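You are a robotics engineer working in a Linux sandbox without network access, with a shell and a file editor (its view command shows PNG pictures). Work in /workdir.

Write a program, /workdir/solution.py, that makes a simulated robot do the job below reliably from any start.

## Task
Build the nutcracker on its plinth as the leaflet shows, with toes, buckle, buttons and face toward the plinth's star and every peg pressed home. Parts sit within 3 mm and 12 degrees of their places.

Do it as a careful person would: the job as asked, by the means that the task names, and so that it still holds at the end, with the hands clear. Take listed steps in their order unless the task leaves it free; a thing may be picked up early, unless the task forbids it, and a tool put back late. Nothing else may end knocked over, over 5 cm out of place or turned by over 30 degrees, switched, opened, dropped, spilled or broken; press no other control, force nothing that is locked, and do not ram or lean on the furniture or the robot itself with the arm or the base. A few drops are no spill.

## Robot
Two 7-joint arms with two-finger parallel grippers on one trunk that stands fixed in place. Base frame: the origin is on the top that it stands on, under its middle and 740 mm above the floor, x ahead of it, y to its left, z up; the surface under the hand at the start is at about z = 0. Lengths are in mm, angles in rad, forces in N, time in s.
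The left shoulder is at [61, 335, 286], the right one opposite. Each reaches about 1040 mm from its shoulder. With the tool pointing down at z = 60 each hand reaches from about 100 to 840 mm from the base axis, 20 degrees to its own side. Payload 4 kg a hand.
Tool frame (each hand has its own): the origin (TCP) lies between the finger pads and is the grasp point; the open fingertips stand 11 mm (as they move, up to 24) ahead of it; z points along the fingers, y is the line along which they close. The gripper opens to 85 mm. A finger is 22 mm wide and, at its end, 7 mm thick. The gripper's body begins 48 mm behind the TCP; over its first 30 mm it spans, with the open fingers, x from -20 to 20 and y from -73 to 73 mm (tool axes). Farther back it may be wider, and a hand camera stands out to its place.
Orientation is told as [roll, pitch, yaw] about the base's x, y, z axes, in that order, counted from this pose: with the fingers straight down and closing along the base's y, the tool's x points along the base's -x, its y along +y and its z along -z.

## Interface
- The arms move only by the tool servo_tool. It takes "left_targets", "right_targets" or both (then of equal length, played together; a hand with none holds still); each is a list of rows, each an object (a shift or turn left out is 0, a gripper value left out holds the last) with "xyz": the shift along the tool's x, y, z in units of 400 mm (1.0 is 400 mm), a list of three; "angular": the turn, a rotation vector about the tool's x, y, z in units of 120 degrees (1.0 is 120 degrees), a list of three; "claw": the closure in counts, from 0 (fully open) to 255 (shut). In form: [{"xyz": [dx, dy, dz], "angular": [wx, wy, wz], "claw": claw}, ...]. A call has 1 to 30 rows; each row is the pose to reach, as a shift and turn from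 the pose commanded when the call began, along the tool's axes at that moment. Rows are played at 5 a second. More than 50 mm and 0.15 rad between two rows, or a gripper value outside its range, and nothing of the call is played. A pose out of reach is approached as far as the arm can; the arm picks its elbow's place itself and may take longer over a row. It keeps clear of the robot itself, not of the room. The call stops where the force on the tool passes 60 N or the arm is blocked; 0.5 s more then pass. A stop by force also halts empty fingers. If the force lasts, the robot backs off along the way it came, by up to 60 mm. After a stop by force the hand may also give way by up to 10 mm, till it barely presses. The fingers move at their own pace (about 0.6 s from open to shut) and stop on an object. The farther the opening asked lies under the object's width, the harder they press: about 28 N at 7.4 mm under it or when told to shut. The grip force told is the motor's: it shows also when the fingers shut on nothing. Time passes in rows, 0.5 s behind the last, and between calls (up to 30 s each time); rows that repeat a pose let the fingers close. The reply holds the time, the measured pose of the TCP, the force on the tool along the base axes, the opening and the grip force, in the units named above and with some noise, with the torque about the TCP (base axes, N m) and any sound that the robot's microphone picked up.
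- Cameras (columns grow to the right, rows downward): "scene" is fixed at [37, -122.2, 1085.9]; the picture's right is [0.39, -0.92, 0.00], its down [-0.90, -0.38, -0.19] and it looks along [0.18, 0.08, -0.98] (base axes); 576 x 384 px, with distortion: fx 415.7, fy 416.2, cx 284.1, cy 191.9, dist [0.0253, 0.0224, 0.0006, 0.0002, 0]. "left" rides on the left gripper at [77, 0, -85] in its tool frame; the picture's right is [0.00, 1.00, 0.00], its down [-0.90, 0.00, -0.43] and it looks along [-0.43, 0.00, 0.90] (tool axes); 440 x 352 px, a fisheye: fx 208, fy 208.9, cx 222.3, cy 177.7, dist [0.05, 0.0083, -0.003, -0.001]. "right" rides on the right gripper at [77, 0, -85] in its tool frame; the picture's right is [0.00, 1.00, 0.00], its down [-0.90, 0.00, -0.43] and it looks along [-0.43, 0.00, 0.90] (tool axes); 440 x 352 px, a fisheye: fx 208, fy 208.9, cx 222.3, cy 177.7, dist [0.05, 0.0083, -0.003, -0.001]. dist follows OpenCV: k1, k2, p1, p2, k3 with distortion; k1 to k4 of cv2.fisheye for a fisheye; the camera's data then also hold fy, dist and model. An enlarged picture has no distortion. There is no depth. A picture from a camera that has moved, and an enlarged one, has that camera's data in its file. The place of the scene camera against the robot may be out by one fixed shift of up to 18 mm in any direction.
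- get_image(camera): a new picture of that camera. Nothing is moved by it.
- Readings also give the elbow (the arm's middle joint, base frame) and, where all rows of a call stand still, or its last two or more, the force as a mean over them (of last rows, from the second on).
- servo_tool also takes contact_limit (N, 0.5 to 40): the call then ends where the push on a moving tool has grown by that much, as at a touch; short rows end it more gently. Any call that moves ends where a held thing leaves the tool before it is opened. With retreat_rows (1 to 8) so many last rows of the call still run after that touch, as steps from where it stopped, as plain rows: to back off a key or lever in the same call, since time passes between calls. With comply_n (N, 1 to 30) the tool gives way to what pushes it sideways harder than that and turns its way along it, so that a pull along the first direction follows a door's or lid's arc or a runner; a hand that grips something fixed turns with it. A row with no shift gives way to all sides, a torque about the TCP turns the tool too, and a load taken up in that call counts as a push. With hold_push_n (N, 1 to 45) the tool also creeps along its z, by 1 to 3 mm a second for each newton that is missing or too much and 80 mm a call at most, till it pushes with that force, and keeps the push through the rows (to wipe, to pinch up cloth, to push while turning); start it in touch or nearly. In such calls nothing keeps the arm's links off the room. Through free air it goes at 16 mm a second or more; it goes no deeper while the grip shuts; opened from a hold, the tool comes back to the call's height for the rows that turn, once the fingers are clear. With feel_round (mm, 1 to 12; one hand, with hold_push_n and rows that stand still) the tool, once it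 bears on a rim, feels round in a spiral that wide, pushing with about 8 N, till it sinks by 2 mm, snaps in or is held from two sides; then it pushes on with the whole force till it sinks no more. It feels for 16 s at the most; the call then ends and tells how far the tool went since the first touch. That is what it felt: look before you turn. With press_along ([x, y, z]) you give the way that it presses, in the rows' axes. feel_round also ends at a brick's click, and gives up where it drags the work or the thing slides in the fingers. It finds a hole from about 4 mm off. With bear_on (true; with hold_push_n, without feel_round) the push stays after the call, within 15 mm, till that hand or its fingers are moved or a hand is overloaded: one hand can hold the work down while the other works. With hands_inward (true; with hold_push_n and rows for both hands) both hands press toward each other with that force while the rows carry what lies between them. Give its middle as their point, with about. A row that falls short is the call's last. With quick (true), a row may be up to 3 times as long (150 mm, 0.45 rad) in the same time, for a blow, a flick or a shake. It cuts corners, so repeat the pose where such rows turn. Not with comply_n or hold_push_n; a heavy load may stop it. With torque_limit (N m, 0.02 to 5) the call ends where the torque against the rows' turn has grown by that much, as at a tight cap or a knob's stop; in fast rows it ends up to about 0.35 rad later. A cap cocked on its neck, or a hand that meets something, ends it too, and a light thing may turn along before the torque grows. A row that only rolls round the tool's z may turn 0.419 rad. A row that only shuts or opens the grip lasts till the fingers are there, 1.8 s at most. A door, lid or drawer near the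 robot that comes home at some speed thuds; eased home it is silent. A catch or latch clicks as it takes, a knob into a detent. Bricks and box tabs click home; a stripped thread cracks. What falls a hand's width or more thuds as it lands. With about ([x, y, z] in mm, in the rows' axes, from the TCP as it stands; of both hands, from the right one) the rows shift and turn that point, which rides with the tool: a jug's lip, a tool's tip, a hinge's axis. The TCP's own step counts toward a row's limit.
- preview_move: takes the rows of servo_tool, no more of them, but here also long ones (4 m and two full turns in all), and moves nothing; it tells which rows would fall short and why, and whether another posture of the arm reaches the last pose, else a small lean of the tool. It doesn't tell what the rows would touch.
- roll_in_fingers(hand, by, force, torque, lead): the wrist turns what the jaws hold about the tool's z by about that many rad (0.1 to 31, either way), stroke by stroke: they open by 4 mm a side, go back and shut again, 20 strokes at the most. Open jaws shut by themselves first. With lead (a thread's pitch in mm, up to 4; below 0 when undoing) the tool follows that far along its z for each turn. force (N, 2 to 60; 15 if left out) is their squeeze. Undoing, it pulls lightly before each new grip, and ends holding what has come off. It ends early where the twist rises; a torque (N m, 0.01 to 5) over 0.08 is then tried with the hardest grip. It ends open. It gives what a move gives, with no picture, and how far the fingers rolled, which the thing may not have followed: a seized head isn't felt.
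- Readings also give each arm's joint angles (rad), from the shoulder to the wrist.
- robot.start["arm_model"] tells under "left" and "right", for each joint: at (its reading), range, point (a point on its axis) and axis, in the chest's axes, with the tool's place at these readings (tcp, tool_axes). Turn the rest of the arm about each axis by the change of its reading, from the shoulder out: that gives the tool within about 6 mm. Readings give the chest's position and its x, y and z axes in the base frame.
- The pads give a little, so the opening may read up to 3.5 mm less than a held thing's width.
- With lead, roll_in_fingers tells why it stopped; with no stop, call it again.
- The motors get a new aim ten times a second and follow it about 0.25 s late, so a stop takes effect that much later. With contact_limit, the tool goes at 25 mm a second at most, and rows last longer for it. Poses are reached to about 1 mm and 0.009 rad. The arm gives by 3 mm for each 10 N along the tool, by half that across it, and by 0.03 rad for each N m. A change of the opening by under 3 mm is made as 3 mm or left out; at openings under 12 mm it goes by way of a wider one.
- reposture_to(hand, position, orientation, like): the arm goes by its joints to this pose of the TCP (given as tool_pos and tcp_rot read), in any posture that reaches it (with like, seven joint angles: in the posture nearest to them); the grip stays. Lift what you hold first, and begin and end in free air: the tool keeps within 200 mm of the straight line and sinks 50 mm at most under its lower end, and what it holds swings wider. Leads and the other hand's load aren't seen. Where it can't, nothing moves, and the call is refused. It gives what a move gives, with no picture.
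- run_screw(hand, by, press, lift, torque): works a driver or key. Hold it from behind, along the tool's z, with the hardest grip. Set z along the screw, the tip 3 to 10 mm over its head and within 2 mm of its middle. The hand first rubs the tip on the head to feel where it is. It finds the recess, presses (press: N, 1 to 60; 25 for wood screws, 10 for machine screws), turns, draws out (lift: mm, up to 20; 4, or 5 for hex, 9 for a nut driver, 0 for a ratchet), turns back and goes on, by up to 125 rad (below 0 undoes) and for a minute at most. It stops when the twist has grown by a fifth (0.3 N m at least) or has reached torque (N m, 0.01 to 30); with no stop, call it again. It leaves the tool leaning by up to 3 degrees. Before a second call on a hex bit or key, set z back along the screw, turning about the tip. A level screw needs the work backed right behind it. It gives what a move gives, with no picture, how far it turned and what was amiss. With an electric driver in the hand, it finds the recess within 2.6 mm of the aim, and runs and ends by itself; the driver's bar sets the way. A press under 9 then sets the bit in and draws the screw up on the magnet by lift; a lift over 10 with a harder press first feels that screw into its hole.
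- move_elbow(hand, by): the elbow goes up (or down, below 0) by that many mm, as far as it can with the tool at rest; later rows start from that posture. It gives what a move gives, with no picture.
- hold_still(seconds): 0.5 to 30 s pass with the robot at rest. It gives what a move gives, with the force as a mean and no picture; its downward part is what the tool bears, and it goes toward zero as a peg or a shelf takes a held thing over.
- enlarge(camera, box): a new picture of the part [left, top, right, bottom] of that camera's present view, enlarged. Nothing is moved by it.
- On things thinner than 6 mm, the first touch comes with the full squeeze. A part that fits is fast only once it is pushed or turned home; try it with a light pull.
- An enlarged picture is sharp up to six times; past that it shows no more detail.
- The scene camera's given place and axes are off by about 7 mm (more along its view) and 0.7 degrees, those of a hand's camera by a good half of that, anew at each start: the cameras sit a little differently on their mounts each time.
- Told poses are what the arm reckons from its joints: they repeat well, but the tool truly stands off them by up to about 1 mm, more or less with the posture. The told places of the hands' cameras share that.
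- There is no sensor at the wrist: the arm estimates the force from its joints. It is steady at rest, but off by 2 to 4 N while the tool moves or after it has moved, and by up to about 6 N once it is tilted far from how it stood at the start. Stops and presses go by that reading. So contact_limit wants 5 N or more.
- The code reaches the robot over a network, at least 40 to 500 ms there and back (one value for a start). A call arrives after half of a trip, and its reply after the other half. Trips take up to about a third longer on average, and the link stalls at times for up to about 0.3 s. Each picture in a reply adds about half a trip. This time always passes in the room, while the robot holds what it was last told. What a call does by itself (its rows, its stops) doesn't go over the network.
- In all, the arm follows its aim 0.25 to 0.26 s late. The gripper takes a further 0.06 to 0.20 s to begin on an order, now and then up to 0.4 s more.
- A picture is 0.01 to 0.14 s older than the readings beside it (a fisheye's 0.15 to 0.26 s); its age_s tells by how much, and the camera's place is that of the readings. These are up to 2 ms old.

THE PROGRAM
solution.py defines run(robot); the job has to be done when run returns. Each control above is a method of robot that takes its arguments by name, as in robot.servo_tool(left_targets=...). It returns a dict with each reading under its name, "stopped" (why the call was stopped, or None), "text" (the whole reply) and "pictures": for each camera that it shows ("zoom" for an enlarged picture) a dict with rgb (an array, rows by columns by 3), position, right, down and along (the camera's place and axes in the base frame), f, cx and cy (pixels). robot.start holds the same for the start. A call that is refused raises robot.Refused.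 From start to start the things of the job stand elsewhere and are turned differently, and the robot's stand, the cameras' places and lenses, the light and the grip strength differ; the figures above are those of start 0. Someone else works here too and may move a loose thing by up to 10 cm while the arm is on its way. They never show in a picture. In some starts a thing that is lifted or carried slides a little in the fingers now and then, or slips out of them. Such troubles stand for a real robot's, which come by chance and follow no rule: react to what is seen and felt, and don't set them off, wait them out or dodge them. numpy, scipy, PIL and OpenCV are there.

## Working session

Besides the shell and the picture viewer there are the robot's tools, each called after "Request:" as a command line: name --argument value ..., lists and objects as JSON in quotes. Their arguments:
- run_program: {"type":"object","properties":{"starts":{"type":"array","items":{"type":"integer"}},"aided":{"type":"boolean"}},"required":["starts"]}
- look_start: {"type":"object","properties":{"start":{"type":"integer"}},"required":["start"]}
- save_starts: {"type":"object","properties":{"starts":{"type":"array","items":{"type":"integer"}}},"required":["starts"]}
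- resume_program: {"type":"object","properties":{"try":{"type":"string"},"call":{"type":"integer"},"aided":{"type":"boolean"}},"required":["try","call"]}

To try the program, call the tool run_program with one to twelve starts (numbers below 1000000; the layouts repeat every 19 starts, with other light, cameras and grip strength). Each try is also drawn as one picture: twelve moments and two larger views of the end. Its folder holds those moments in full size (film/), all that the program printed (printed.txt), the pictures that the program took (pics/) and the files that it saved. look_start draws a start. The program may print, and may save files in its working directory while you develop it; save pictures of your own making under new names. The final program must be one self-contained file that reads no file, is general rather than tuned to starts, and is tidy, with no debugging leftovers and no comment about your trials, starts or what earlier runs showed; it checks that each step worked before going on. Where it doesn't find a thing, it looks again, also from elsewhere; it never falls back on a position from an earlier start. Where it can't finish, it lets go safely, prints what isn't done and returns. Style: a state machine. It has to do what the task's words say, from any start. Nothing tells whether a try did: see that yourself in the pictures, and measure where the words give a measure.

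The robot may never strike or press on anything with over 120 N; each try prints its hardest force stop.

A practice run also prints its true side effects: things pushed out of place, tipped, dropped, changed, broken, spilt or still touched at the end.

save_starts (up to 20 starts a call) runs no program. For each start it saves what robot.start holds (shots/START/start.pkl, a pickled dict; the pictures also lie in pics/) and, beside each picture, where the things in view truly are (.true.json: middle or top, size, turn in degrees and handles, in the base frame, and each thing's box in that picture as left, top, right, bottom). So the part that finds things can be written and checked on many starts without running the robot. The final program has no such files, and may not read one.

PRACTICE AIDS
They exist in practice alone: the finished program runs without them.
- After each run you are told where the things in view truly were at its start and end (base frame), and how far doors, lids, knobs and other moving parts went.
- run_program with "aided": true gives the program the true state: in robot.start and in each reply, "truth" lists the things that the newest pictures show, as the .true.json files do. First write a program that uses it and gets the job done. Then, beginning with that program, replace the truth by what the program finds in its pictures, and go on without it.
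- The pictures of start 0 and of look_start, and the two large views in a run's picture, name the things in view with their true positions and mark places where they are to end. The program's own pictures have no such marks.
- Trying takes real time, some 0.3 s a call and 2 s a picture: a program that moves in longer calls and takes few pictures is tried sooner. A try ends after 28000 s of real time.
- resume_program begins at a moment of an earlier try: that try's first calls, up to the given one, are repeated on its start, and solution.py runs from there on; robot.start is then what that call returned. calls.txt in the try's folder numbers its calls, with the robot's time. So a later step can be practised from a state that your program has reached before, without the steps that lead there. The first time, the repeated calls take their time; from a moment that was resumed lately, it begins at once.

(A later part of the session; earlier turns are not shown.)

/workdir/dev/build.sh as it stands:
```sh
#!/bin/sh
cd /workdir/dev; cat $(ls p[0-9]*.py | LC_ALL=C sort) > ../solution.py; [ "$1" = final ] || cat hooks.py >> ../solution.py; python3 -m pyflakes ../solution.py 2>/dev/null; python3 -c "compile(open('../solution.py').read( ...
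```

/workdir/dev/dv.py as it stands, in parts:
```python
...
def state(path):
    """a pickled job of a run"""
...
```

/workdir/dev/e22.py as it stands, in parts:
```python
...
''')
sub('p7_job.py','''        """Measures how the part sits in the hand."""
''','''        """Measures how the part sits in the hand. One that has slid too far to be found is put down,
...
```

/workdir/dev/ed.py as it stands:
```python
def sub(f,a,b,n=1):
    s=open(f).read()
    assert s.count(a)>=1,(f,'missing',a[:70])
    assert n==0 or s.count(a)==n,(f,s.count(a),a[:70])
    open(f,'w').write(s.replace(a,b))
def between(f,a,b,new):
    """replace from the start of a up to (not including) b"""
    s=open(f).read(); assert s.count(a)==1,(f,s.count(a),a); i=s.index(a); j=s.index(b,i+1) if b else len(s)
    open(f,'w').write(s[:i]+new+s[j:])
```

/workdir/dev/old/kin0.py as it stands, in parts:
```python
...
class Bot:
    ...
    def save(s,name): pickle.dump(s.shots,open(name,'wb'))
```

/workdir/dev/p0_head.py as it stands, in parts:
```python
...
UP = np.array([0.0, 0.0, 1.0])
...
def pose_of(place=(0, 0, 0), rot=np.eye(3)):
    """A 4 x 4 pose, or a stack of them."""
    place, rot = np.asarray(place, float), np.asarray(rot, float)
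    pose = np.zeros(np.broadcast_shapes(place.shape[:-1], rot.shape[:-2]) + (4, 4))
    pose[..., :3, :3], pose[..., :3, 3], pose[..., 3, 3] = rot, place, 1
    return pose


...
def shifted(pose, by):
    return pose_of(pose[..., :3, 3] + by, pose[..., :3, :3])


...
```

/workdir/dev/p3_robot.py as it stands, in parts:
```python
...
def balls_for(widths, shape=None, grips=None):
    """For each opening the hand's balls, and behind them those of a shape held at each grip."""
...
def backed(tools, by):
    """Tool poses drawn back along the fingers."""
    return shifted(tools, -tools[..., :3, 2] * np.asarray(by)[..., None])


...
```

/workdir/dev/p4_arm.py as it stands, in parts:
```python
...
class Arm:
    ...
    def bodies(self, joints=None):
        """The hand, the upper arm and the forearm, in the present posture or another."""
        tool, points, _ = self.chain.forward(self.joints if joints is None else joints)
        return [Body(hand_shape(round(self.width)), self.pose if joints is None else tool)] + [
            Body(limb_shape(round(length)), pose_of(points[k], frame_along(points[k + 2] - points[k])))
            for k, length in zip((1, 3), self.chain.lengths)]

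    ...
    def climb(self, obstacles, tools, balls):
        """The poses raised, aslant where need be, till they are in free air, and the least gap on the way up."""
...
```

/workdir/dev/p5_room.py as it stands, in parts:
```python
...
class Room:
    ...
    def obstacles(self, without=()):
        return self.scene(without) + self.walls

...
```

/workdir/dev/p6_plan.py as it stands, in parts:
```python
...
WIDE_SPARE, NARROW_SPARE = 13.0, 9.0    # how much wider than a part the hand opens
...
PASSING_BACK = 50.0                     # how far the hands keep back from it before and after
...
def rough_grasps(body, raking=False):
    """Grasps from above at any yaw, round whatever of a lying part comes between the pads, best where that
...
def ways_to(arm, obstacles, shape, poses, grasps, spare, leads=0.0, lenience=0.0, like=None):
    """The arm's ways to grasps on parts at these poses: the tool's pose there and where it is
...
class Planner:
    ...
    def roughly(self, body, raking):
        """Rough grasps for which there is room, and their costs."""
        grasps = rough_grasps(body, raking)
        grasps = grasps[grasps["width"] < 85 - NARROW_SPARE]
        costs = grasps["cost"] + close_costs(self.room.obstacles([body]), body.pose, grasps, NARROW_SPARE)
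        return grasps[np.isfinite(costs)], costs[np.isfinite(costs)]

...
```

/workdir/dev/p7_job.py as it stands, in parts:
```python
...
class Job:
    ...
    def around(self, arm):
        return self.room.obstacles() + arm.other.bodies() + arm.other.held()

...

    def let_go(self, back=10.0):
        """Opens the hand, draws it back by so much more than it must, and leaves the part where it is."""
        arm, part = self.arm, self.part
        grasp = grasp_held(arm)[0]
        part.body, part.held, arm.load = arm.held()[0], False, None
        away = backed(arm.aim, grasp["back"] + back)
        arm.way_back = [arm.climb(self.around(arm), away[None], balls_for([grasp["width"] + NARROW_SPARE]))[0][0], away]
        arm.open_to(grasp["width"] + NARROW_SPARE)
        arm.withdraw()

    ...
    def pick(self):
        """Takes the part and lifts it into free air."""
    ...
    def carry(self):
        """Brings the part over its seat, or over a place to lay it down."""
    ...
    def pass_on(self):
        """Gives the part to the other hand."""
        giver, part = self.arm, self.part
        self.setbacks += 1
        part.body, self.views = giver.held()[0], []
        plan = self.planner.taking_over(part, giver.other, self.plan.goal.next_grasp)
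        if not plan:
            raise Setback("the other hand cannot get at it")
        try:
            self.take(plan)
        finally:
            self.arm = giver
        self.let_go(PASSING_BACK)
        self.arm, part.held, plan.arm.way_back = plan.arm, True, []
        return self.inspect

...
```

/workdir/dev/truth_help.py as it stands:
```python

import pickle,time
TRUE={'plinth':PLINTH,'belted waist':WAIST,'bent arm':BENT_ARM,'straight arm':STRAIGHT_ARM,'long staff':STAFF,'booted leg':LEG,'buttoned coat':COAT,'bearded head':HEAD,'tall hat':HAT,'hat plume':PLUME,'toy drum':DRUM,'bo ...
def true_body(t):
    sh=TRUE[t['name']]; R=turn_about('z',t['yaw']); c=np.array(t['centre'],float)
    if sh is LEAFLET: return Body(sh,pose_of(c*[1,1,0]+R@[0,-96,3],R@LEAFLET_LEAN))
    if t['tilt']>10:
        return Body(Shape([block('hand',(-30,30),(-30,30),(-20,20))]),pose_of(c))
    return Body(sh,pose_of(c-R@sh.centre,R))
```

View /workdir/runs/039_start106/film.png

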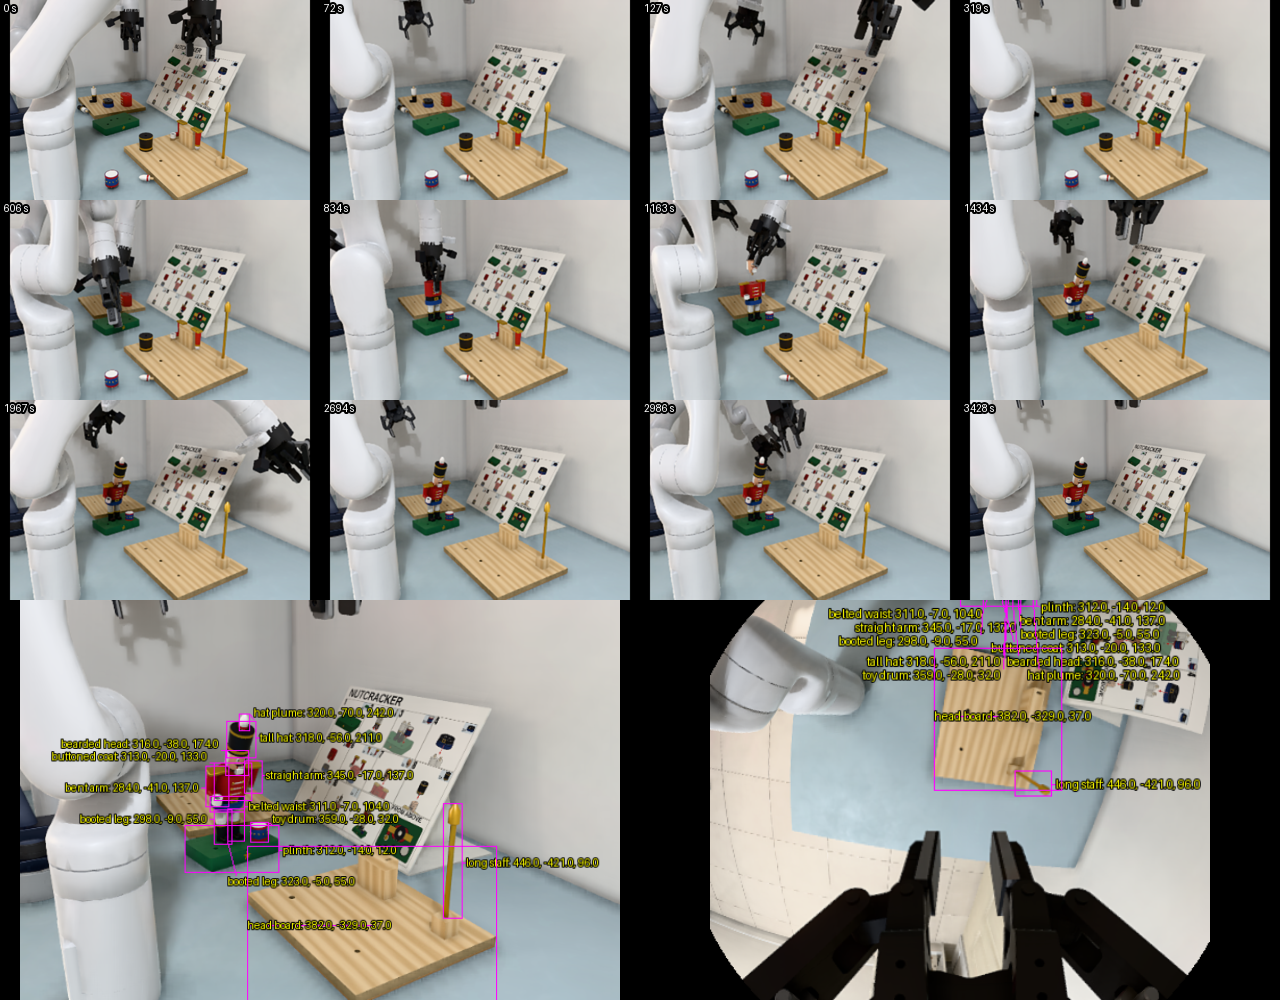

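View /workdir/runs/039_start102/film.png

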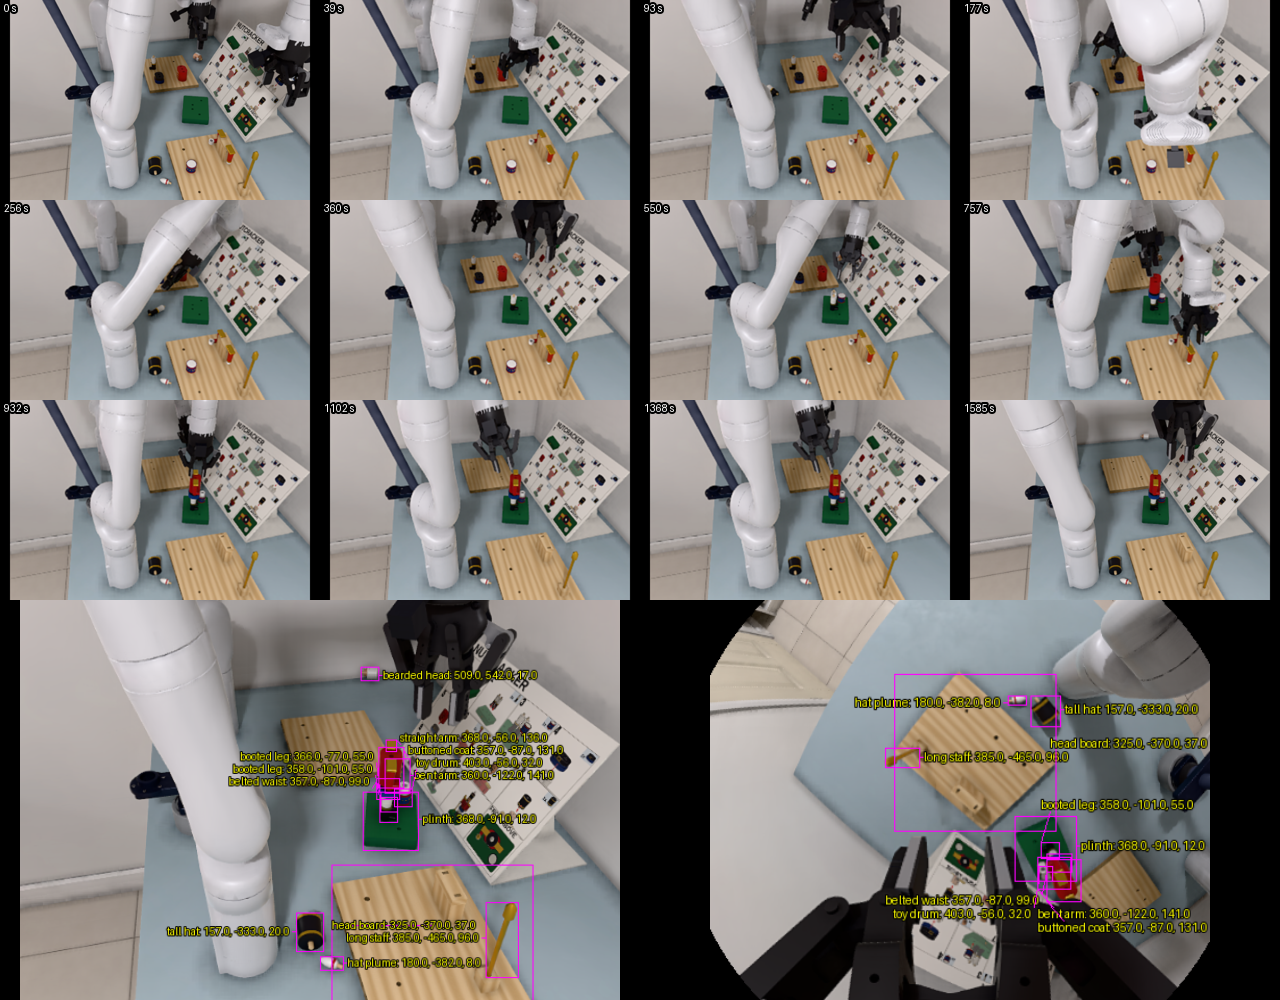

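```bash
cd /workdir/runs/039_start106; sed -n '741,771p' calls.txt | tr '\n' ';'; python3 - <<'E'
from PIL import Image
ims=[Image.open(f'pics/{n}_zoom.png').convert('RGB').resize((440,440)) for n in (743,745,748,749,769,770)]
M=Image.new('RGB',(440*3,880))
for k,i in enumerate(ims): M.paste(i,(k%3*440,k//3*440))
M.save('/workdir/v/a.png')
E
cat pics/748_zoom.json | head -c 700; cd /workdir/dev; sed -n '/^class Part/,$p' p1b_parts.py | head -70
```

```text
741 1351.6 s servo_tool;742 1352.6 s hold_still;743 1352.7 s enlarge;744 1353.8 s hold_still;745 1353.9 s enlarge;746 1355.9 s servo_tool;747 1357.0 s hold_still;748 1357.1 s enlarge;749 1357.2 s enlarge;750 1359.0 s servo_tool;751 1360.2 s servo_tool;752 1362.1 s servo_tool;753 1362.9 s servo_tool;754 1363.7 s servo_tool;755 1364.4 s servo_tool;756 1365.2 s servo_tool;757 1366.0 s servo_tool;758 1366.8 s servo_tool;759 1367.5 s servo_tool;760 1368.3 s servo_tool;761 1369.1 s servo_tool;762 1369.8 s servo_tool;763 1370.6 s servo_tool;764 1371.6 s servo_tool;765 1373.2 s servo_tool;766 1374.5 s servo_tool;767 1375.3 s servo_tool;768 1376.4 s hold_still;769 1376.4 s enlarge;770 1376.6 s enlarge;771 1379.8 s reposture_to;{"position": [392.0, -58.9, 330.1], "right": [-0.5728, -0.8198, -0.0002], "down": [-0.6216, 0.4342, 0.652], "along": [-0.5344, 0.3736, -0.7582], "f": 413.3, "cx": 212.9, "cy": 219.0, "age_s": 0.209}Traceback (most recent call last):
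  File "<stdin>", line 2, in <module>
    fp = builtins.open(filename, "rb")
FileNotFoundError: [Errno 2] No such file or directory: 'pics/769_zoom.png'
```

View /workdir/v/a.png

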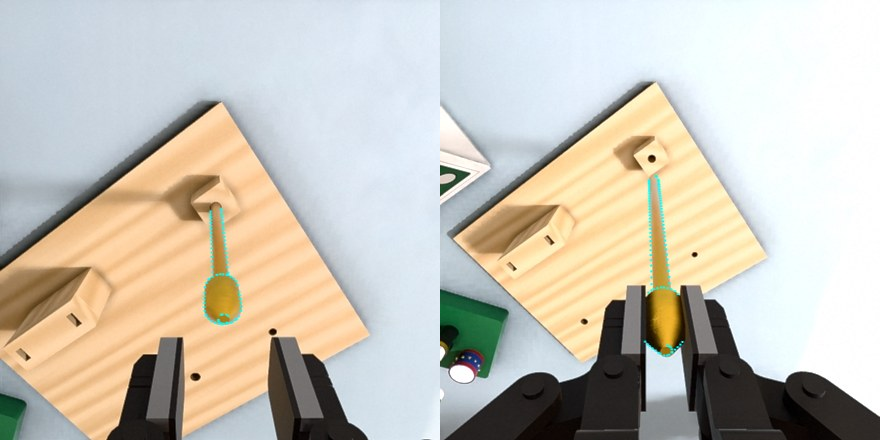

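```bash
cd /workdir/runs/039_start106; ls pics | grep "^7[3-8].*png" | tr '\n' ' '; python3 - <<'E'
from PIL import Image,ImageDraw
import glob,os
fs=sorted(f for f in glob.glob('pics/7[4-7]?_zoom.png') if 740<=int(f[5:8])<=779)[:8]
M=Image.new('RGB',(440*4,880))
for k,f in enumerate(fs):
    i=Image.open(f).convert('RGB').resize((440,440)); ImageDraw.Draw(i).text((3,3),f,fill=(255,0,255)); M.paste(i,(k%4*440,k//4*440))
M.save('/workdir/v/a.png')
E
cd /workdir/dev; sed -n '/^class Part/,$p' p1b_parts.py | head -60; grep -n -A12 "^def plume_solids" p1b_parts.py; sed -n '/def gauge/,/def fix/p' p5_room.py
```

```text
733_zoom.png 743_zoom.png 745_zoom.png 748_zoom.png 749_zoom.png 767_zoom.png 768_zoom.png 771_zoom.png 777_zoom.png 783_zoom.png 789_zoom.png 53:def plume_solids():
54-    return [peg(0, -9, 3), loft("red", (3, 7.65), (7, 7.65), sides=20),
55-            loft("white", (0, 4.7), (3, 7.4), (10, 7.5), (16, 7.2), (22.5, 5.2), (27, 1.4), sides=20)]
56-
57-
58-def drum_solids():
59-    return [peg(0, -10), loft("red", (0.05, 15.25), (4, 15.25)), loft("blue", (0, 14.95), (26, 14.95)),
60-            loft("red", (22, 15.25), (25.95, 15.25)), loft("white", (25, 14.1), (26.2, 14.1))]
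61-
62-
63-def shoulder_solids():
64-    tenon = [(x * (2.5 - cut), y * (5 - cut), z) for x in (-1, 1) for y in (-1, 1)
65-             for z, cut in ((0, 0), (-10.4, 0), (-11.5, 0.9))]
    def gauge(self, part, pose, views):
        """Fits the figure and a part at it in the same views, as the hand that took the first one reckons.
        Returns the part's pose, or None if it is not there."""
        scene = self.scene([self.figure, part.body])
        for view, doubt in zip(views, (0.4, 2.0)):
            view.doubt = doubt
        figure, body = Body(self.figure.shape, self.figure.pose), Body(part.shape, pose)
        hits, counts, _ = fit(views, [figure], [(4, 4, 1, 0.3, 0.3, 3)], scene + [body], (8, 5, 3, 2, 1), (1, 0.15))
        if hits.sum() < 0.3 * counts.sum() + 20:
            raise FigureLost("the figure is not where it was")
        body.pose = self.follow(part, pose, views, scene + [figure])
        if body.pose is None:
            return None
        fit(views, [figure, body], [(1, 1, 1, 0.3, 0.3, 1), (2, 2, 2, 3, 3, 3)], scene, (2, 1, 0.6), (0.6, 0.1))
        self.figure.pose = figure.pose
        return spun_like(body.pose, pose) if part.symmetric else body.pose
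```

View /workdir/v/a.png

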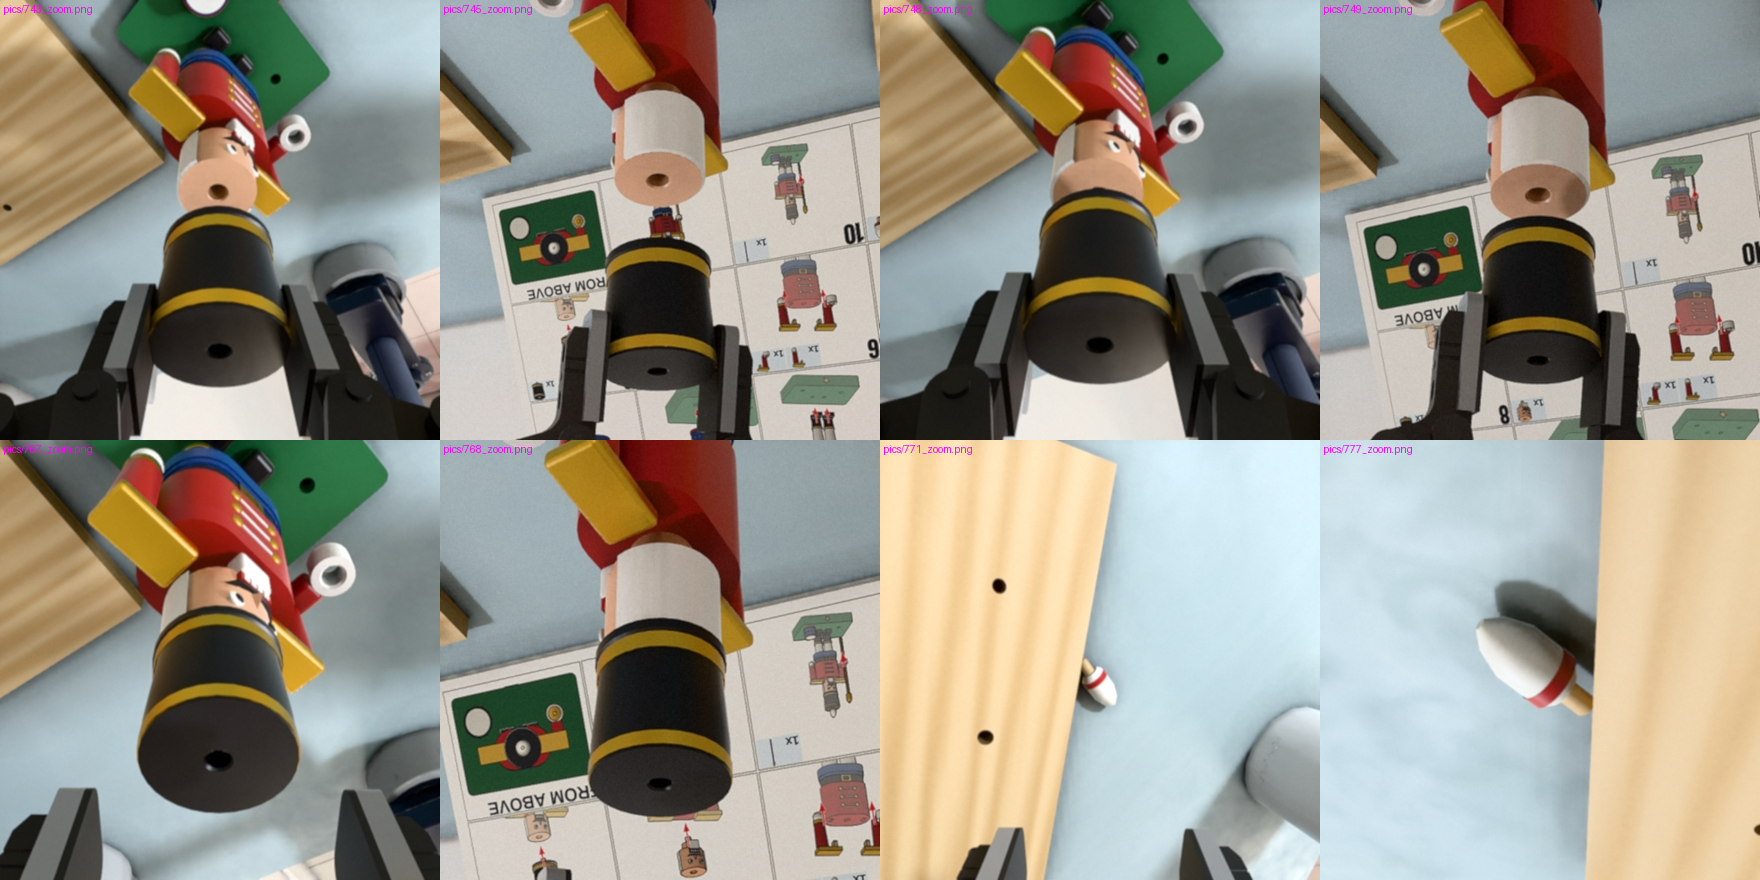

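```bash
cd /workdir/runs/039_start106; python3 - <<'E'
from PIL import Image,ImageDraw
import glob,os
fs=sorted(f for f in glob.glob('pics/???_zoom.png') if 790<=int(f[5:8])<=880)[:12]
print(fs)
M=Image.new('RGB',(440*4,440*3))
for k,f in enumerate(fs):
    i=Image.open(f).convert('RGB').resize((440,440)); ImageDraw.Draw(i).text((3,3),f,fill=(255,0,255)); M.paste(i,(k%4*440,k//4*440))
M.resize((1500,1125)).save('/workdir/v/a.png')
E
```

```text
['pics/801_zoom.png', 'pics/803_zoom.png', 'pics/806_zoom.png', 'pics/807_zoom.png', 'pics/828_zoom.png', 'pics/829_zoom.png', 'pics/838_zoom.png', 'pics/841_zoom.png', 'pics/845_zoom.png', 'pics/848_zoom.png', 'pics/851_zoom.png', 'pics/854_zoom.png']
```

View /workdir/v/a.png

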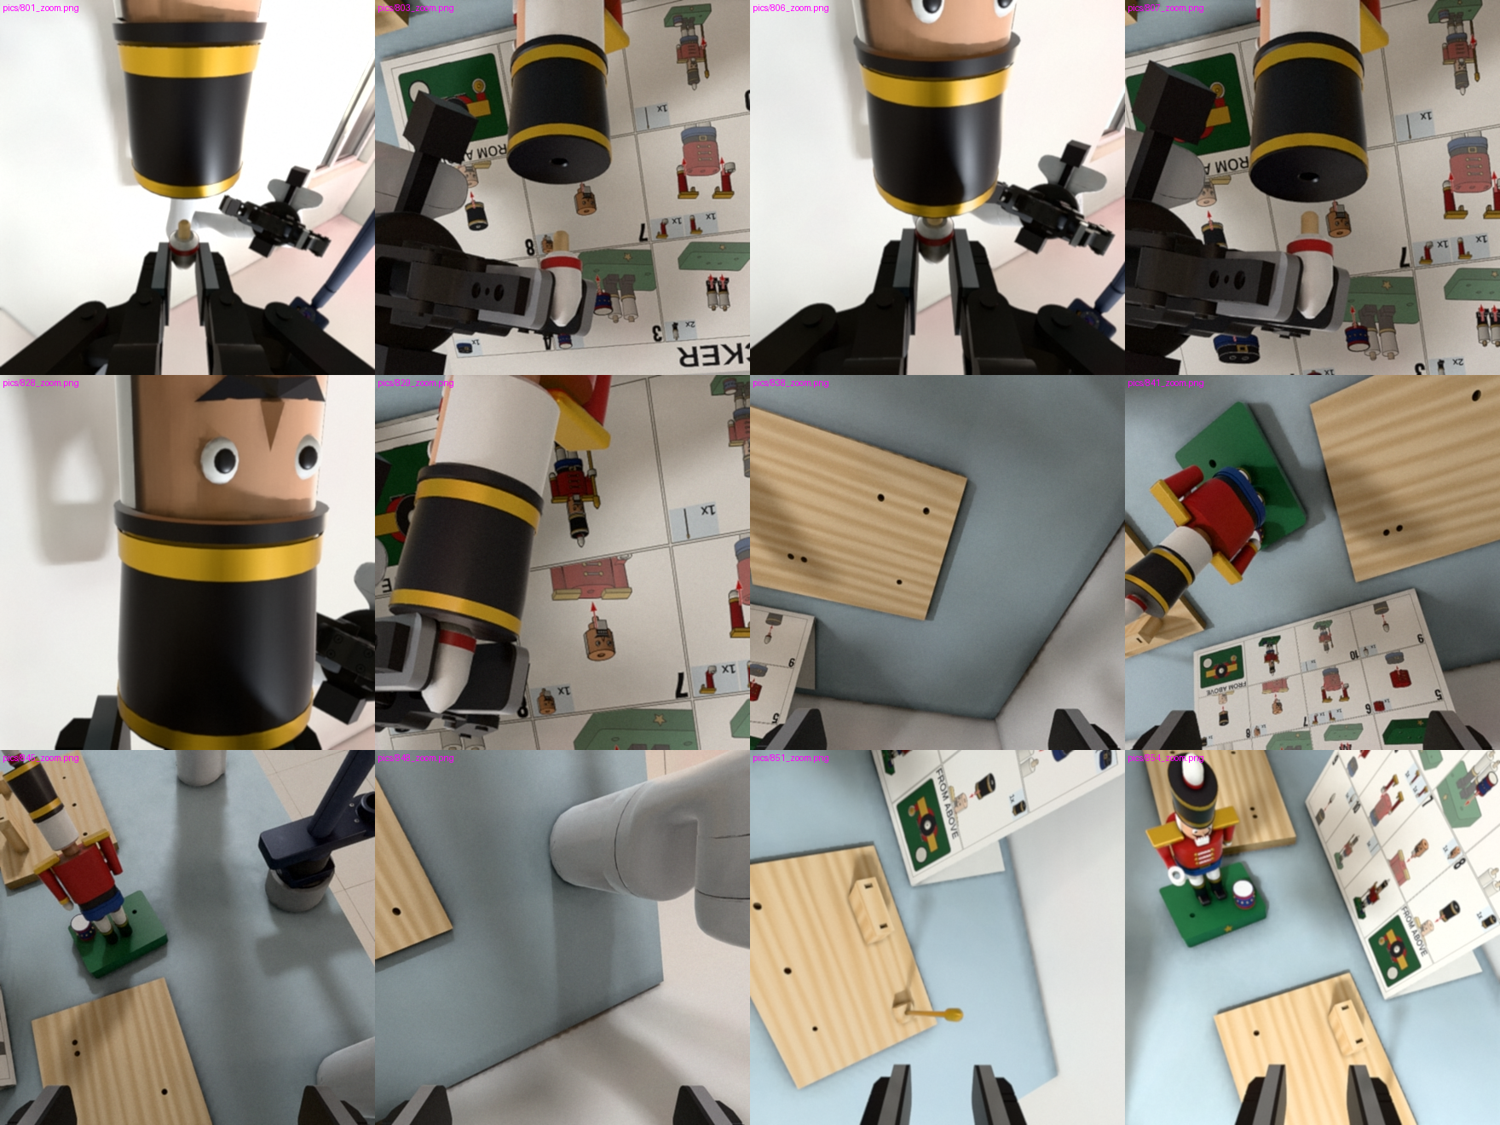

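```bash
cd /workdir; cat > dev/x_drag.py <<'E'
import numpy as np
from scipy.spatial.transform import Rotation
RISE=0.0
def run(robot):
    def tell(tag,r): print(tag,r['right_tool_pos'],r['right_force'],r['right_grip_width'],r.get('stopped'),r.get('heard'))
    r=robot.start; tell('start',r); print(r['right_tcp_rot'],r['left_grip_width'])
    R=Rotation.from_euler('xyz',r['right_tcp_rot']).as_matrix()@np.diag([-1.,1,-1]); up=R[2]
    robot.enlarge(camera='left',box=[150,100,290,240])
    tell('open',robot.servo_tool(right_targets=[dict(claw=175)]*4))
    robot.enlarge(camera='left',box=[150,100,290,240])
    if RISE: tell('rise',robot.servo_tool(right_targets=[dict(xyz=(up*RISE/400).tolist())]*2))
    for k in range(2):
        tell('back',robot.servo_tool(right_targets=[dict(xyz=[0,0,-d/400]) for d in (10,20)]))
        robot.enlarge(camera='left',box=[150,100,290,240])
    tell('still',robot.hold_still(seconds=2))
E
cp dev/x_drag.py solution.py
```

```text
(no output)
```

Request:
resume_program --try "039_start106" --call 764

```text
start 106: the program ran to its end; ended at 1378 s after 8 calls; force stops 0; side effects: none; picture: runs/040_start106/film.png
truly, at the start (base frame, mm): plinth middle [312.0, -14.0, 12.0], turned 10.0 degrees; belted waist middle [350.0, 180.0, 28.0], turned -93.0 degrees; bent arm middle [424.0, -249.0, 54.0], turned -87.0 degrees; straight arm middle [441.0, -315.0, 49.0], turned -87.0 degrees; long staff middle [447.0, -421.0, 96.0], turned -87.0 degrees; booted leg middle [251.0, 200.0, 11.0], turned 59.0 degrees; booted leg middle [308.0, 260.0, 46.0], turned -90.0 degrees; buttoned coat middle [423.0, 155.0, 34.0], turned -90.0 degrees; bearded head middle [623.0, 237.0, 17.0], turned 61.0 degrees; tall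 hat middle [317.0, -243.0, 31.0], turned -87.0 degrees; hat plume middle [258.0, -364.0, 8.0], turned -140.0 degrees; toy drum middle [176.0, -348.0, 18.0], turned 23.0 degrees; body board middle [373.0, 224.0, 8.0], turned -90.0 degrees; head board middle [382.0, -329.0, 37.0], turned -87.0 degrees; nutcracker leaflet middle [625.0, -35.0, 133.0], turned -90.0 degrees
truly, at the end (base frame, mm): plinth middle [312.0, -14.0, 12.0], turned 10.0 degrees; belted waist middle [310.0, -2.0, 99.0], turned 10.0 degrees; bent arm middle [280.0, -20.0, 141.0], turned 10.0 degrees; straight arm middle [342.0, 4.0, 136.0], turned 10.0 degrees; long staff middle [446.0, -421.0, 96.0], turned -87.0 degrees; booted leg middle [323.0, -5.0, 55.0], turned 9.0 degrees; booted leg middle [298.0, -10.0, 55.0], turned 9.0 degrees; buttoned coat middle [310.0, -2.0, 131.0], turned 10.0 degrees; bearded head middle [310.0, -2.0, 175.0], turned 10.0 degrees; tall hat middle [310.0, -2.0, 216.0], turned -135.0 degrees; hat plume middle [310.0, -2.0, 251.0], turned -80.0 degrees; toy drum middle [359.0, -28.0, 32.0], turned 5.0 degrees; nutcracker leaflet middle [625.0, -35.0, 133.0], turned -90.0 degrees; head board middle [382.0, -329.0, 37.0], turned -87.0 degrees; body board middle [373.0, 224.0, 8.0], turned -90.0 degrees
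start [320.6, -19.6, 252.2] [-1.6, 2.3, -0.2] 14.8 None None
[-3.14, -1.304, -1.04] 85.3
open [320.6, -19.6, 252.3] [-1.2, 2.5, -0.4] 26.5 None None
back [330.7, -36.8, 246.8] [-1.9, 2.5, -0.2] 26.5 None None
back [340.8, -53.2, 241.4] [-1.8, 2.6, -0.8] 26.5 None None
still [340.7, -52.9, 241.5] [-1.8, 2.7, -0.7] 26.5 None None
```

```bash
cd /workdir; cat > solution.py <<'E'
def run(robot):
    print(robot.start['text'][:420])
    robot.enlarge(camera='left',box=[150,100,290,240])
    robot.hold_still(seconds=2)
    robot.enlarge(camera='left',box=[150,100,290,240])
E
cd runs/040_start106; python3 - <<'E'
from PIL import Image,ImageDraw
import glob
fs=sorted(glob.glob('pics/*_zoom.png'))[-4:]; print(fs)
M=Image.new('RGB',(440*4,440))
for k,f in enumerate(fs): M.paste(Image.open(f).convert('RGB').resize((440,440)),(k*440,0))
M.save('/workdir/v/a.png')
E
```

```text
['pics/825_zoom.png', 'pics/827_zoom.png', 'pics/829_zoom.png', 'pics/831_zoom.png']
```

View /workdir/v/a.png

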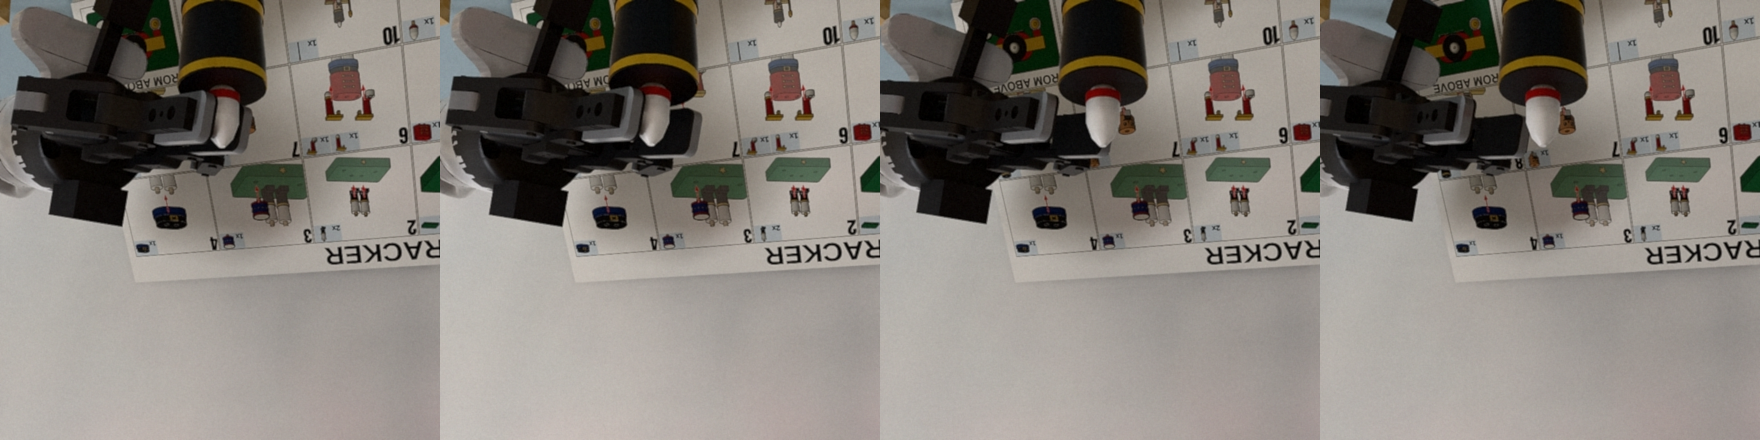

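Request:
resume_program --try "039_start106" --call 766

```text
start 106: the program ran to its end; ended at 1377 s after 3 calls; force stops 0; side effects: nutcracker hat is still touched; picture: runs/041_start106/film.png
truly, at the start (base frame, mm): plinth middle [312.0, -14.0, 12.0], turned 10.0 degrees; belted waist middle [350.0, 180.0, 28.0], turned -93.0 degrees; bent arm middle [424.0, -249.0, 54.0], turned -87.0 degrees; straight arm middle [441.0, -315.0, 49.0], turned -87.0 degrees; long staff middle [447.0, -421.0, 96.0], turned -87.0 degrees; booted leg middle [251.0, 200.0, 11.0], turned 59.0 degrees; booted leg middle [308.0, 260.0, 46.0], turned -90.0 degrees; buttoned coat middle [423.0, 155.0, 34.0], turned -90.0 degrees; bearded head middle [623.0, 237.0, 17.0], turned 61.0 degrees; tall hat middle [317.0, -243.0, 31.0], turned -87.0 degrees; hat plume middle [258.0, -364.0, 8.0], turned -140.0 degrees; toy drum middle [176.0, -348.0, 18.0], turned 23.0 degrees; body board middle [373.0, 224.0, 8.0], turned -90.0 degrees; head board middle [382.0, -329.0, 37.0], turned -87.0 degrees; nutcracker leaflet middle [625.0, -35.0, 133.0], turned -90.0 degrees
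truly, at the end (base frame, mm): plinth middle [312.0, -14.0, 12.0], turned 10.0 degrees; belted waist middle [311.0, -5.0, 102.0], turned 11.0 degrees; bent arm middle [285.0, -34.0, 140.0], turned 10.0 degrees; straight arm middle [346.0, -8.0, 136.0], turned 11.0 degrees; long staff middle [446.0, -421.0, 96.0], turned -87.0 degrees; booted leg middle [323.0, -5.0, 55.0], turned 9.0 degrees; booted leg middle [298.0, -10.0, 55.0], turned 9.0 degrees; buttoned coat middle [314.0, -13.0, 133.0], turned 11.0 degrees; bearded head middle [319.0, -25.0, 175.0], turned 11.0 degrees; tall hat middle [325.0, -37.0, 214.0], turned -136.0 degrees; hat plume middle [331.0, -47.0, 247.0], turned -81.0 degrees; toy drum middle [359.0, -28.0, 32.0], turned 5.0 degrees; nutcracker leaflet middle [625.0, -35.0, 133.0], turned -90.0 degrees; head board middle [382.0, -329.0, 37.0], turned -87.0 degrees; body board middle [373.0, 224.0, 8.0], turned -90.0 degrees
t: 1374.5
left_tool_pos: [167.2, 51.1, 380.3]
left_tcp_rot: [0.005, -0.916, -0.353]
left_force: [1.6, -0.9, -0.4]
left_wrist_torque: [0.1, -0.12, 0.3]
left_grip_width: 85.3
left_gripper_force: 0.1
left_joint angles: [2.033, -0.124, -0.084, 2.136, 0.89, 1.449, 1.108]
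left_elbow: [88.0, 374.1, 702.9]
right_tool_pos: [343.8, -58.4, 244.2]
right_tcp_rot: [-3.122, -1.292, -1.056]
right_force: [-1.6, 0.6, 10.2]
right_wrist
```

```bash
cd /workdir/dev; cat > e23.py <<'E'
from ed import *
sub('p7_job.py','''    def let_go(self, back=10.0):
        """Opens the hand, draws it back by so much more than it must, and leaves the part where it is."""
''','''    def let_go(self, back=10.0, rise=3.0):
        """Opens the hand and leaves the part where it is. The hand rises off whatever the fingers may rest on,
        so as not to drag that along, and draws back by so much more than it must."""
''')
sub('p7_job.py','''        away = backed(arm.aim, grasp["back"] + back)
        arm.way_back = [arm.climb(self.around(arm), away[None], balls_for([grasp["width"] + NARROW_SPARE]))[0][0], away]
''','''        raised, balls = shifted(arm.aim, UP * rise), balls_for([grasp["width"] + NARROW_SPARE])
        away = backed(raised, grasp["back"] + back)
        arm.way_back = [arm.climb(self.around(arm), away[None], balls)[0][0], away, raised]
''')
sub('p7_job.py','self.let_go(PASSING_BACK)','self.let_go(PASSING_BACK, rise=0)')
E
python3 e23.py; ./build.sh final; cd ../runs/039_start102; python3 - <<'E'
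from PIL import Image,ImageDraw
import glob
fs=sorted(glob.glob('pics/*_zoom.png'))[-4:]; print(fs)
M=Image.new('RGB',(440*4,440))
for k,f in enumerate(fs): M.paste(Image.open(f).convert('RGB').resize((440,440)),(k*440,0))
M.save('/workdir/v/a.png')
E
grep -h -A1 "TAKE_STOCK" ../035_start83/log.txt ../033_start64/log.txt | grep figure | cut -c1-80; grep -h "PICK head" ../035_start83/log.txt; cd /workdir/dev; sed -n '/^class Room/,/def find_figure/p' p5_room.py
```

```text
2572 ../solution.py
['pics/791_zoom.png', 'pics/797_zoom.png', 'pics/805_zoom.png', 'pics/812_zoom.png']
   [ -50.  705. -695.  565.] figure [368.8 -91.7  -0.7] [array([325.8, 199.4,   
   [ -50.  705. -715.  565.] figure [368.4 -90.9   0.7] [array([ 325. , -370.1, 
   [ -50.  705. -715.  565.] figure [368.5 -90.7  -0.1] [array([ 325.6, -370.2, 
PICK head #557 t=910 real=1057
class Room:
    """What is known of the table and all that is on it."""

    def __init__(self, arms):
        self.parts, self.boards = list_parts(), []
        self.figure = self.leaflet = self.easel = None
        self.set_table(np.array([(-50.0, 650.0), (-550.0, 550.0)]))
        self.posts = [Body(POLE, np.eye(4))] + [Body(ARM_BASE, pose_of(arm.chain.shoulder * (1, 1, 0))) for arm in arms]
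        self.usual_cast = np.zeros(3)

    def set_table(self, extent):
        """Takes it that walls stand at the table's far edge and sides."""
        self.extent, self.table = extent, slab("table", *extent, (-40, 0))
        (_, back), (right, left), wide = *extent, (-1500, 1500)
        self.walls = [slab("paper", xs, ys, (-40, 2000)) for xs, ys in (
            ((back - 8, 1500), wide), (wide, (left - 8, 1500)), (wide, (-1500, right + 8)))]

    def scene(self, without=()):
        """The bodies that show in pictures."""
        things = [self.table, *self.posts, self.leaflet, self.easel, *self.boards, self.figure,
                  *(part.body for part in self.parts if not part.held)]
        return [thing for thing in things if thing and thing not in without]

    def obstacles(self, without=()):
        return self.scene(without) + self.walls

    def next_part(self):
        return next((part for part in self.parts if not part.home), None)

    def fix(self, part, seat):
        """Makes a part one with the figure."""
        self.figure.shape = self.figure.shape.joined(part.shape, seat)
        part.body, part.home = None, True
        part.seats.remove(seat)

    def top_under(self, points):
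        """The height of the table, easel, board or plinth under each point."""
        height = np.zeros(points.shape[:-1])
        for body in [self.easel, *self.boards, self.figure]:
            centre, half, _ = body.shape.bulks[0]
            over = np.all(np.abs((points - body.pose[:3, 3]) @ body.pose[:3, :2] - centre[:2]) < half[:2], -1)
            height[over] = centre[2] + half[2]
        return height

    def settle(self, shape, poses):
        """The poses, raised or lowered till the shape about rests on what is under it.
        Those in which it would stand on end are put out of sight."""
        points = carry(poses, shape.skin(200)[0])
        tops = self.top_under(points)
        sunk = (tops - points[..., 2]).max(1)
        rise = sunk - np.clip(sunk, -4, 2)
        headroom = tops.max(1) + resting_heights(shape).max() + 10 - carry(poses, shape.centre)[:, 2]
        return shifted(poses, UP * np.where(rise < headroom, rise, -500)[:, None])

    def stands(self, part):
        """The poses in which the boards' holes and rack, or its seat, may hold a part upright."""
        shape, spins, stands = part.shape, pose_of(rot=turn_about("z", np.arange(0, 360, 15))), []
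        for board in self.boards:
            with_rack = board.shape is HEAD_BOARD
            if shape in (LEG, DRUM, HEAD, HAT, PLUME):
                stands += [board.pose @ pose_of((*at, 15)) @ spins for at in (HEAD_HOLES if with_rack else BODY_HOLES)]
            elif shape is COAT and not with_rack:
                stands.append(board.pose @ pose_of((70, 50, 15)) @ spins[::12])
            elif shape is STAFF and with_rack:
                stands.append(board.pose @ pose_of((95, 60, 15)) @ spins)
            elif shape in (STRAIGHT_ARM, BENT_ARM) and with_rack:
                near, far = (-21, -69) if shape is STRAIGHT_ARM else (-69, -21)
                stands.append(board.pose @ pose_of([(near, 60, 73), (far, 60, 73)]) @ spins[::12])
        if part is self.next_part():
            stands += [self.figure.pose @ pose_of(seat + UP * up) @ spins for seat in part.seats for up in (0, 6)]
        return np.concatenate(stands + [np.zeros((0, 4, 4))])

    def presume_staff(self):
        """Till the staff is seen, or missed there, the hands keep clear of it as if it stood in its block."""
        staff = self.parts[-1]
        body = Body(STAFF, self.stands(staff)[0])
        if not staff.body and not staff.home and apart(body.centre[None], staff.not_at)[0]:
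            staff.body = body

    def measure_table(self, views):
        """Finds the pictures' usual colour cast, and the table's edges."""
        middle = [slab("table", (80, 420), (-480, 480), (-30, 0))]
        self.usual_cast = colour_cast(np.concatenate([view.bare_tones(middle) for view in views]), np.zeros(3))
        ground = grid_over((-50, 1000), (-900, 900), 10)
        bare = np.zeros(ground.shape[:2], bool)
        for view in views:
            pixels = view.develop(self.scene(), self.usual_cast).project(ground)
            bare |= view.inside(pixels, 2) & (view.chance_at(pixels, PAINT["table"]) > 0.7)
        labels = cv2.connectedComponents(cv2.morphologyEx(np.uint8(bare), cv2.MORPH_OPEN, np.ones((4, 4), np.uint8)))[1]
        sizes = np.bincount(labels.ravel())
        bare = (labels > 0) & (sizes[labels] > sizes[1:].max() / 5)
        xs, ys = ground[bare.sum(1) > 12, 0, 0], ground[0, bare.sum(0) > 12, 1]
        self.set_table(np.array([(xs.min(), xs.max() + 5), (ys.min() - 5, ys.max() + 5)]))

    def find_large(self, views, shape, step, turns, least=1.0):
        """The best pose of a large thing that stands on the table, or None."""
        witness = Witness(views, self.scene())
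        seeds = pose_of(grid_over(*self.extent, step).reshape(-1, 1, 3), turns).reshape(-1, 4, 4)
        poses, scores = witness.search(shape, seeds, np.array([step, step, 0, 0, 0, 12]) * 0.6, rounds=12)
        shown = witness.weigh(shape, poses[:1], 700)[1][0]
        return poses[0] if scores[0] > least * max(shown, 7000) else None

    def find_figure(self, views):
```

View /workdir/v/a.png

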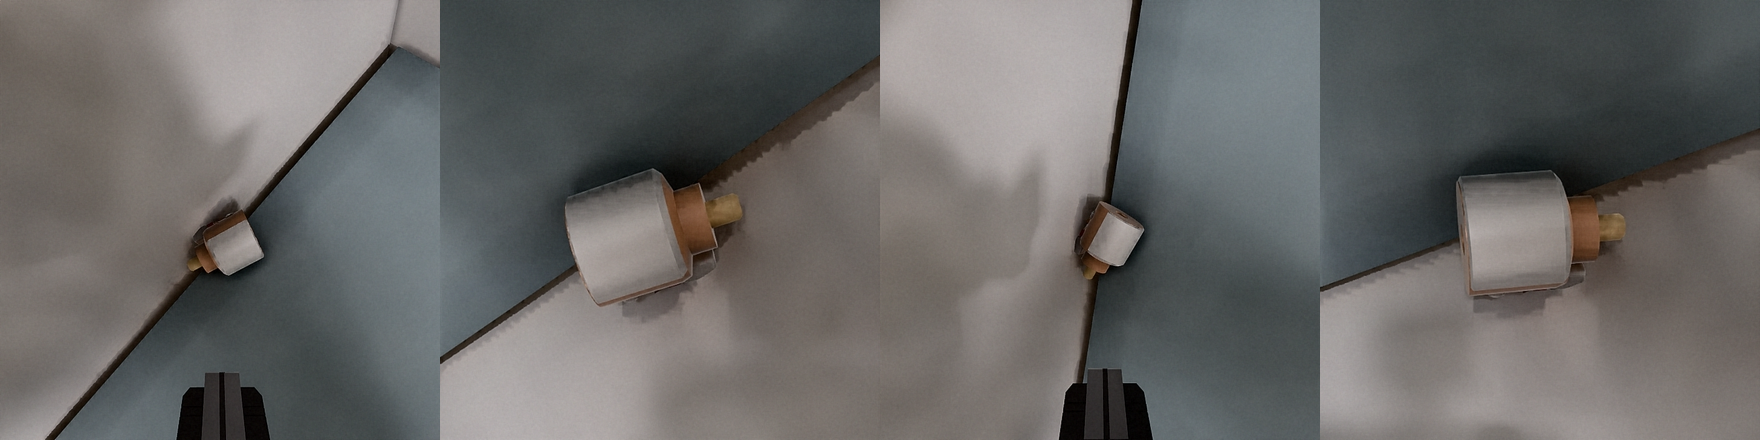

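```bash
cd /workdir/dev; cat t_free.py | head -30; cat > t_wall.py <<'E'
from dv import *
job=state('035_start83/state557_pick.pkl'); part=job.part; room=job.room; pl=job.planner
print(room.extent, part.name)
z=np.array([0.927,-0.375,0]); side=np.array([0.375,0.927,0])
for roll in (0,35):
    face=side*np.cos(np.radians(roll))-UP*np.sin(np.radians(roll)); y=-face; rot=np.c_[np.cross(y,z),y,z]
    part.body.pose=pose_of(np.array([509,542,17.])-rot@part.shape.centre,rot)
    print('max y',carry(part.body.pose,part.shape.corners)[:,1].max())
    for raking in (False,True):
        g=rough_grasps(part.body,raking); g2,c=pl.roughly(part.body,raking); print(raking,len(g),len(g2),np.sort(c)[:5])
        if len(g2):
            arm=job.arms[0]; around=room.obstacles([part.body])+arm.other.bodies(arm.other.parked[1])
            w=ways_to(arm,around,part.shape,part.body.pose,g2,NARROW_SPARE); print('  ways',np.sort(w.cost)[:5])
    for f in (pl.plan,pl.freeing,pl.raking):
        p=f(part,job.arms); print(f.__name__,p and (p.cost,p.grasp['width'],p.pick.inner[:3,1:3].T))
E
python3 t_wall.py
```

```text
from dv import *
ALL='017_start6:806 017_start7:697 017_start8:81 017_start8:923 019_start11:84 019_start12:79 019_start12:661 019_start14:709 019_start15:598 019_start17:576 020_start24:85 020_start27:284 020_start27:743 020_start30:85 020_start31:82 020_start36:577 020_start36:597 020_start36:615 020_start37:962'.split()
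for f in sys.argv[1:] or ALL:
    run,n=f.split(':'); job=state(f'{run}/state{n}_pick.pkl'); part=job.part; P=job.planner; t=time.time(); out=[]
    for p in (P.plan(part,job.arms),P.freeing(part,job.arms),P.raking(part,job.arms)):
        out.append(p and f"{p.arm.hand[0]}{'R' if p.grasp['family']<0 else 'P'} c={p.cost:.1f} g={p.grasp['cost']:.1f} w={p.grasp['width']:.0f} z={p.grasp['tool'][2,3]:.0f} lean {degrees_between(p.pick.inner[:3,2],-UP):.0f}")
    print(f,part.name,' | '.join(map(str,out)),round(time.time()-t),flush=True)
[[ -50.  705.]
 [-695.  565.]] head
max y 562.450025
False 1248 51 [ 6.88  9.02  9.26  9.26 10.8 ]
  ways [0.96 0.97 0.97 0.97 0.98]
True 3024 91 [6.98 7.49 7.57 7.61 7.71]
  ways [0.95 0.96 0.96 0.96 0.96]
plan None
freeing (np.float64(11.727323140669121), np.float64(30.790129460329375), array([[ 0.97, -0.26,  0.  ],
       [ 0.22,  0.84, -0.5 ]]))
raking (np.float64(19.8642029654188), np.float64(56.802529302714035), array([[-0.87, -0.5 ,  0.  ],
       [-0.32,  0.56, -0.77]]))
max y 562.9593736896069
False 1244 52 [7.2  8.21 8.21 8.41 8.82]
  ways [0.74 0.75 0.75 0.75 0.76]
True 3007 93 [6.31 6.61 6.83 6.85 6.86]
  ways [0.73 0.74 0.74 0.74 0.74]
plan None
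freeing (np.float64(10.980551587933455), np.float64(30.818766031632947), array([[ 0.97, -0.26, -0.  ],
       [ 0.22,  0.84, -0.5 ]]))
raking (np.float64(18.578099046388978), np.float64(55.72843339456104), array([[-0.87, -0.5 ,  0.  ],
       [-0.17,  0.3 , -0.94]]))
```

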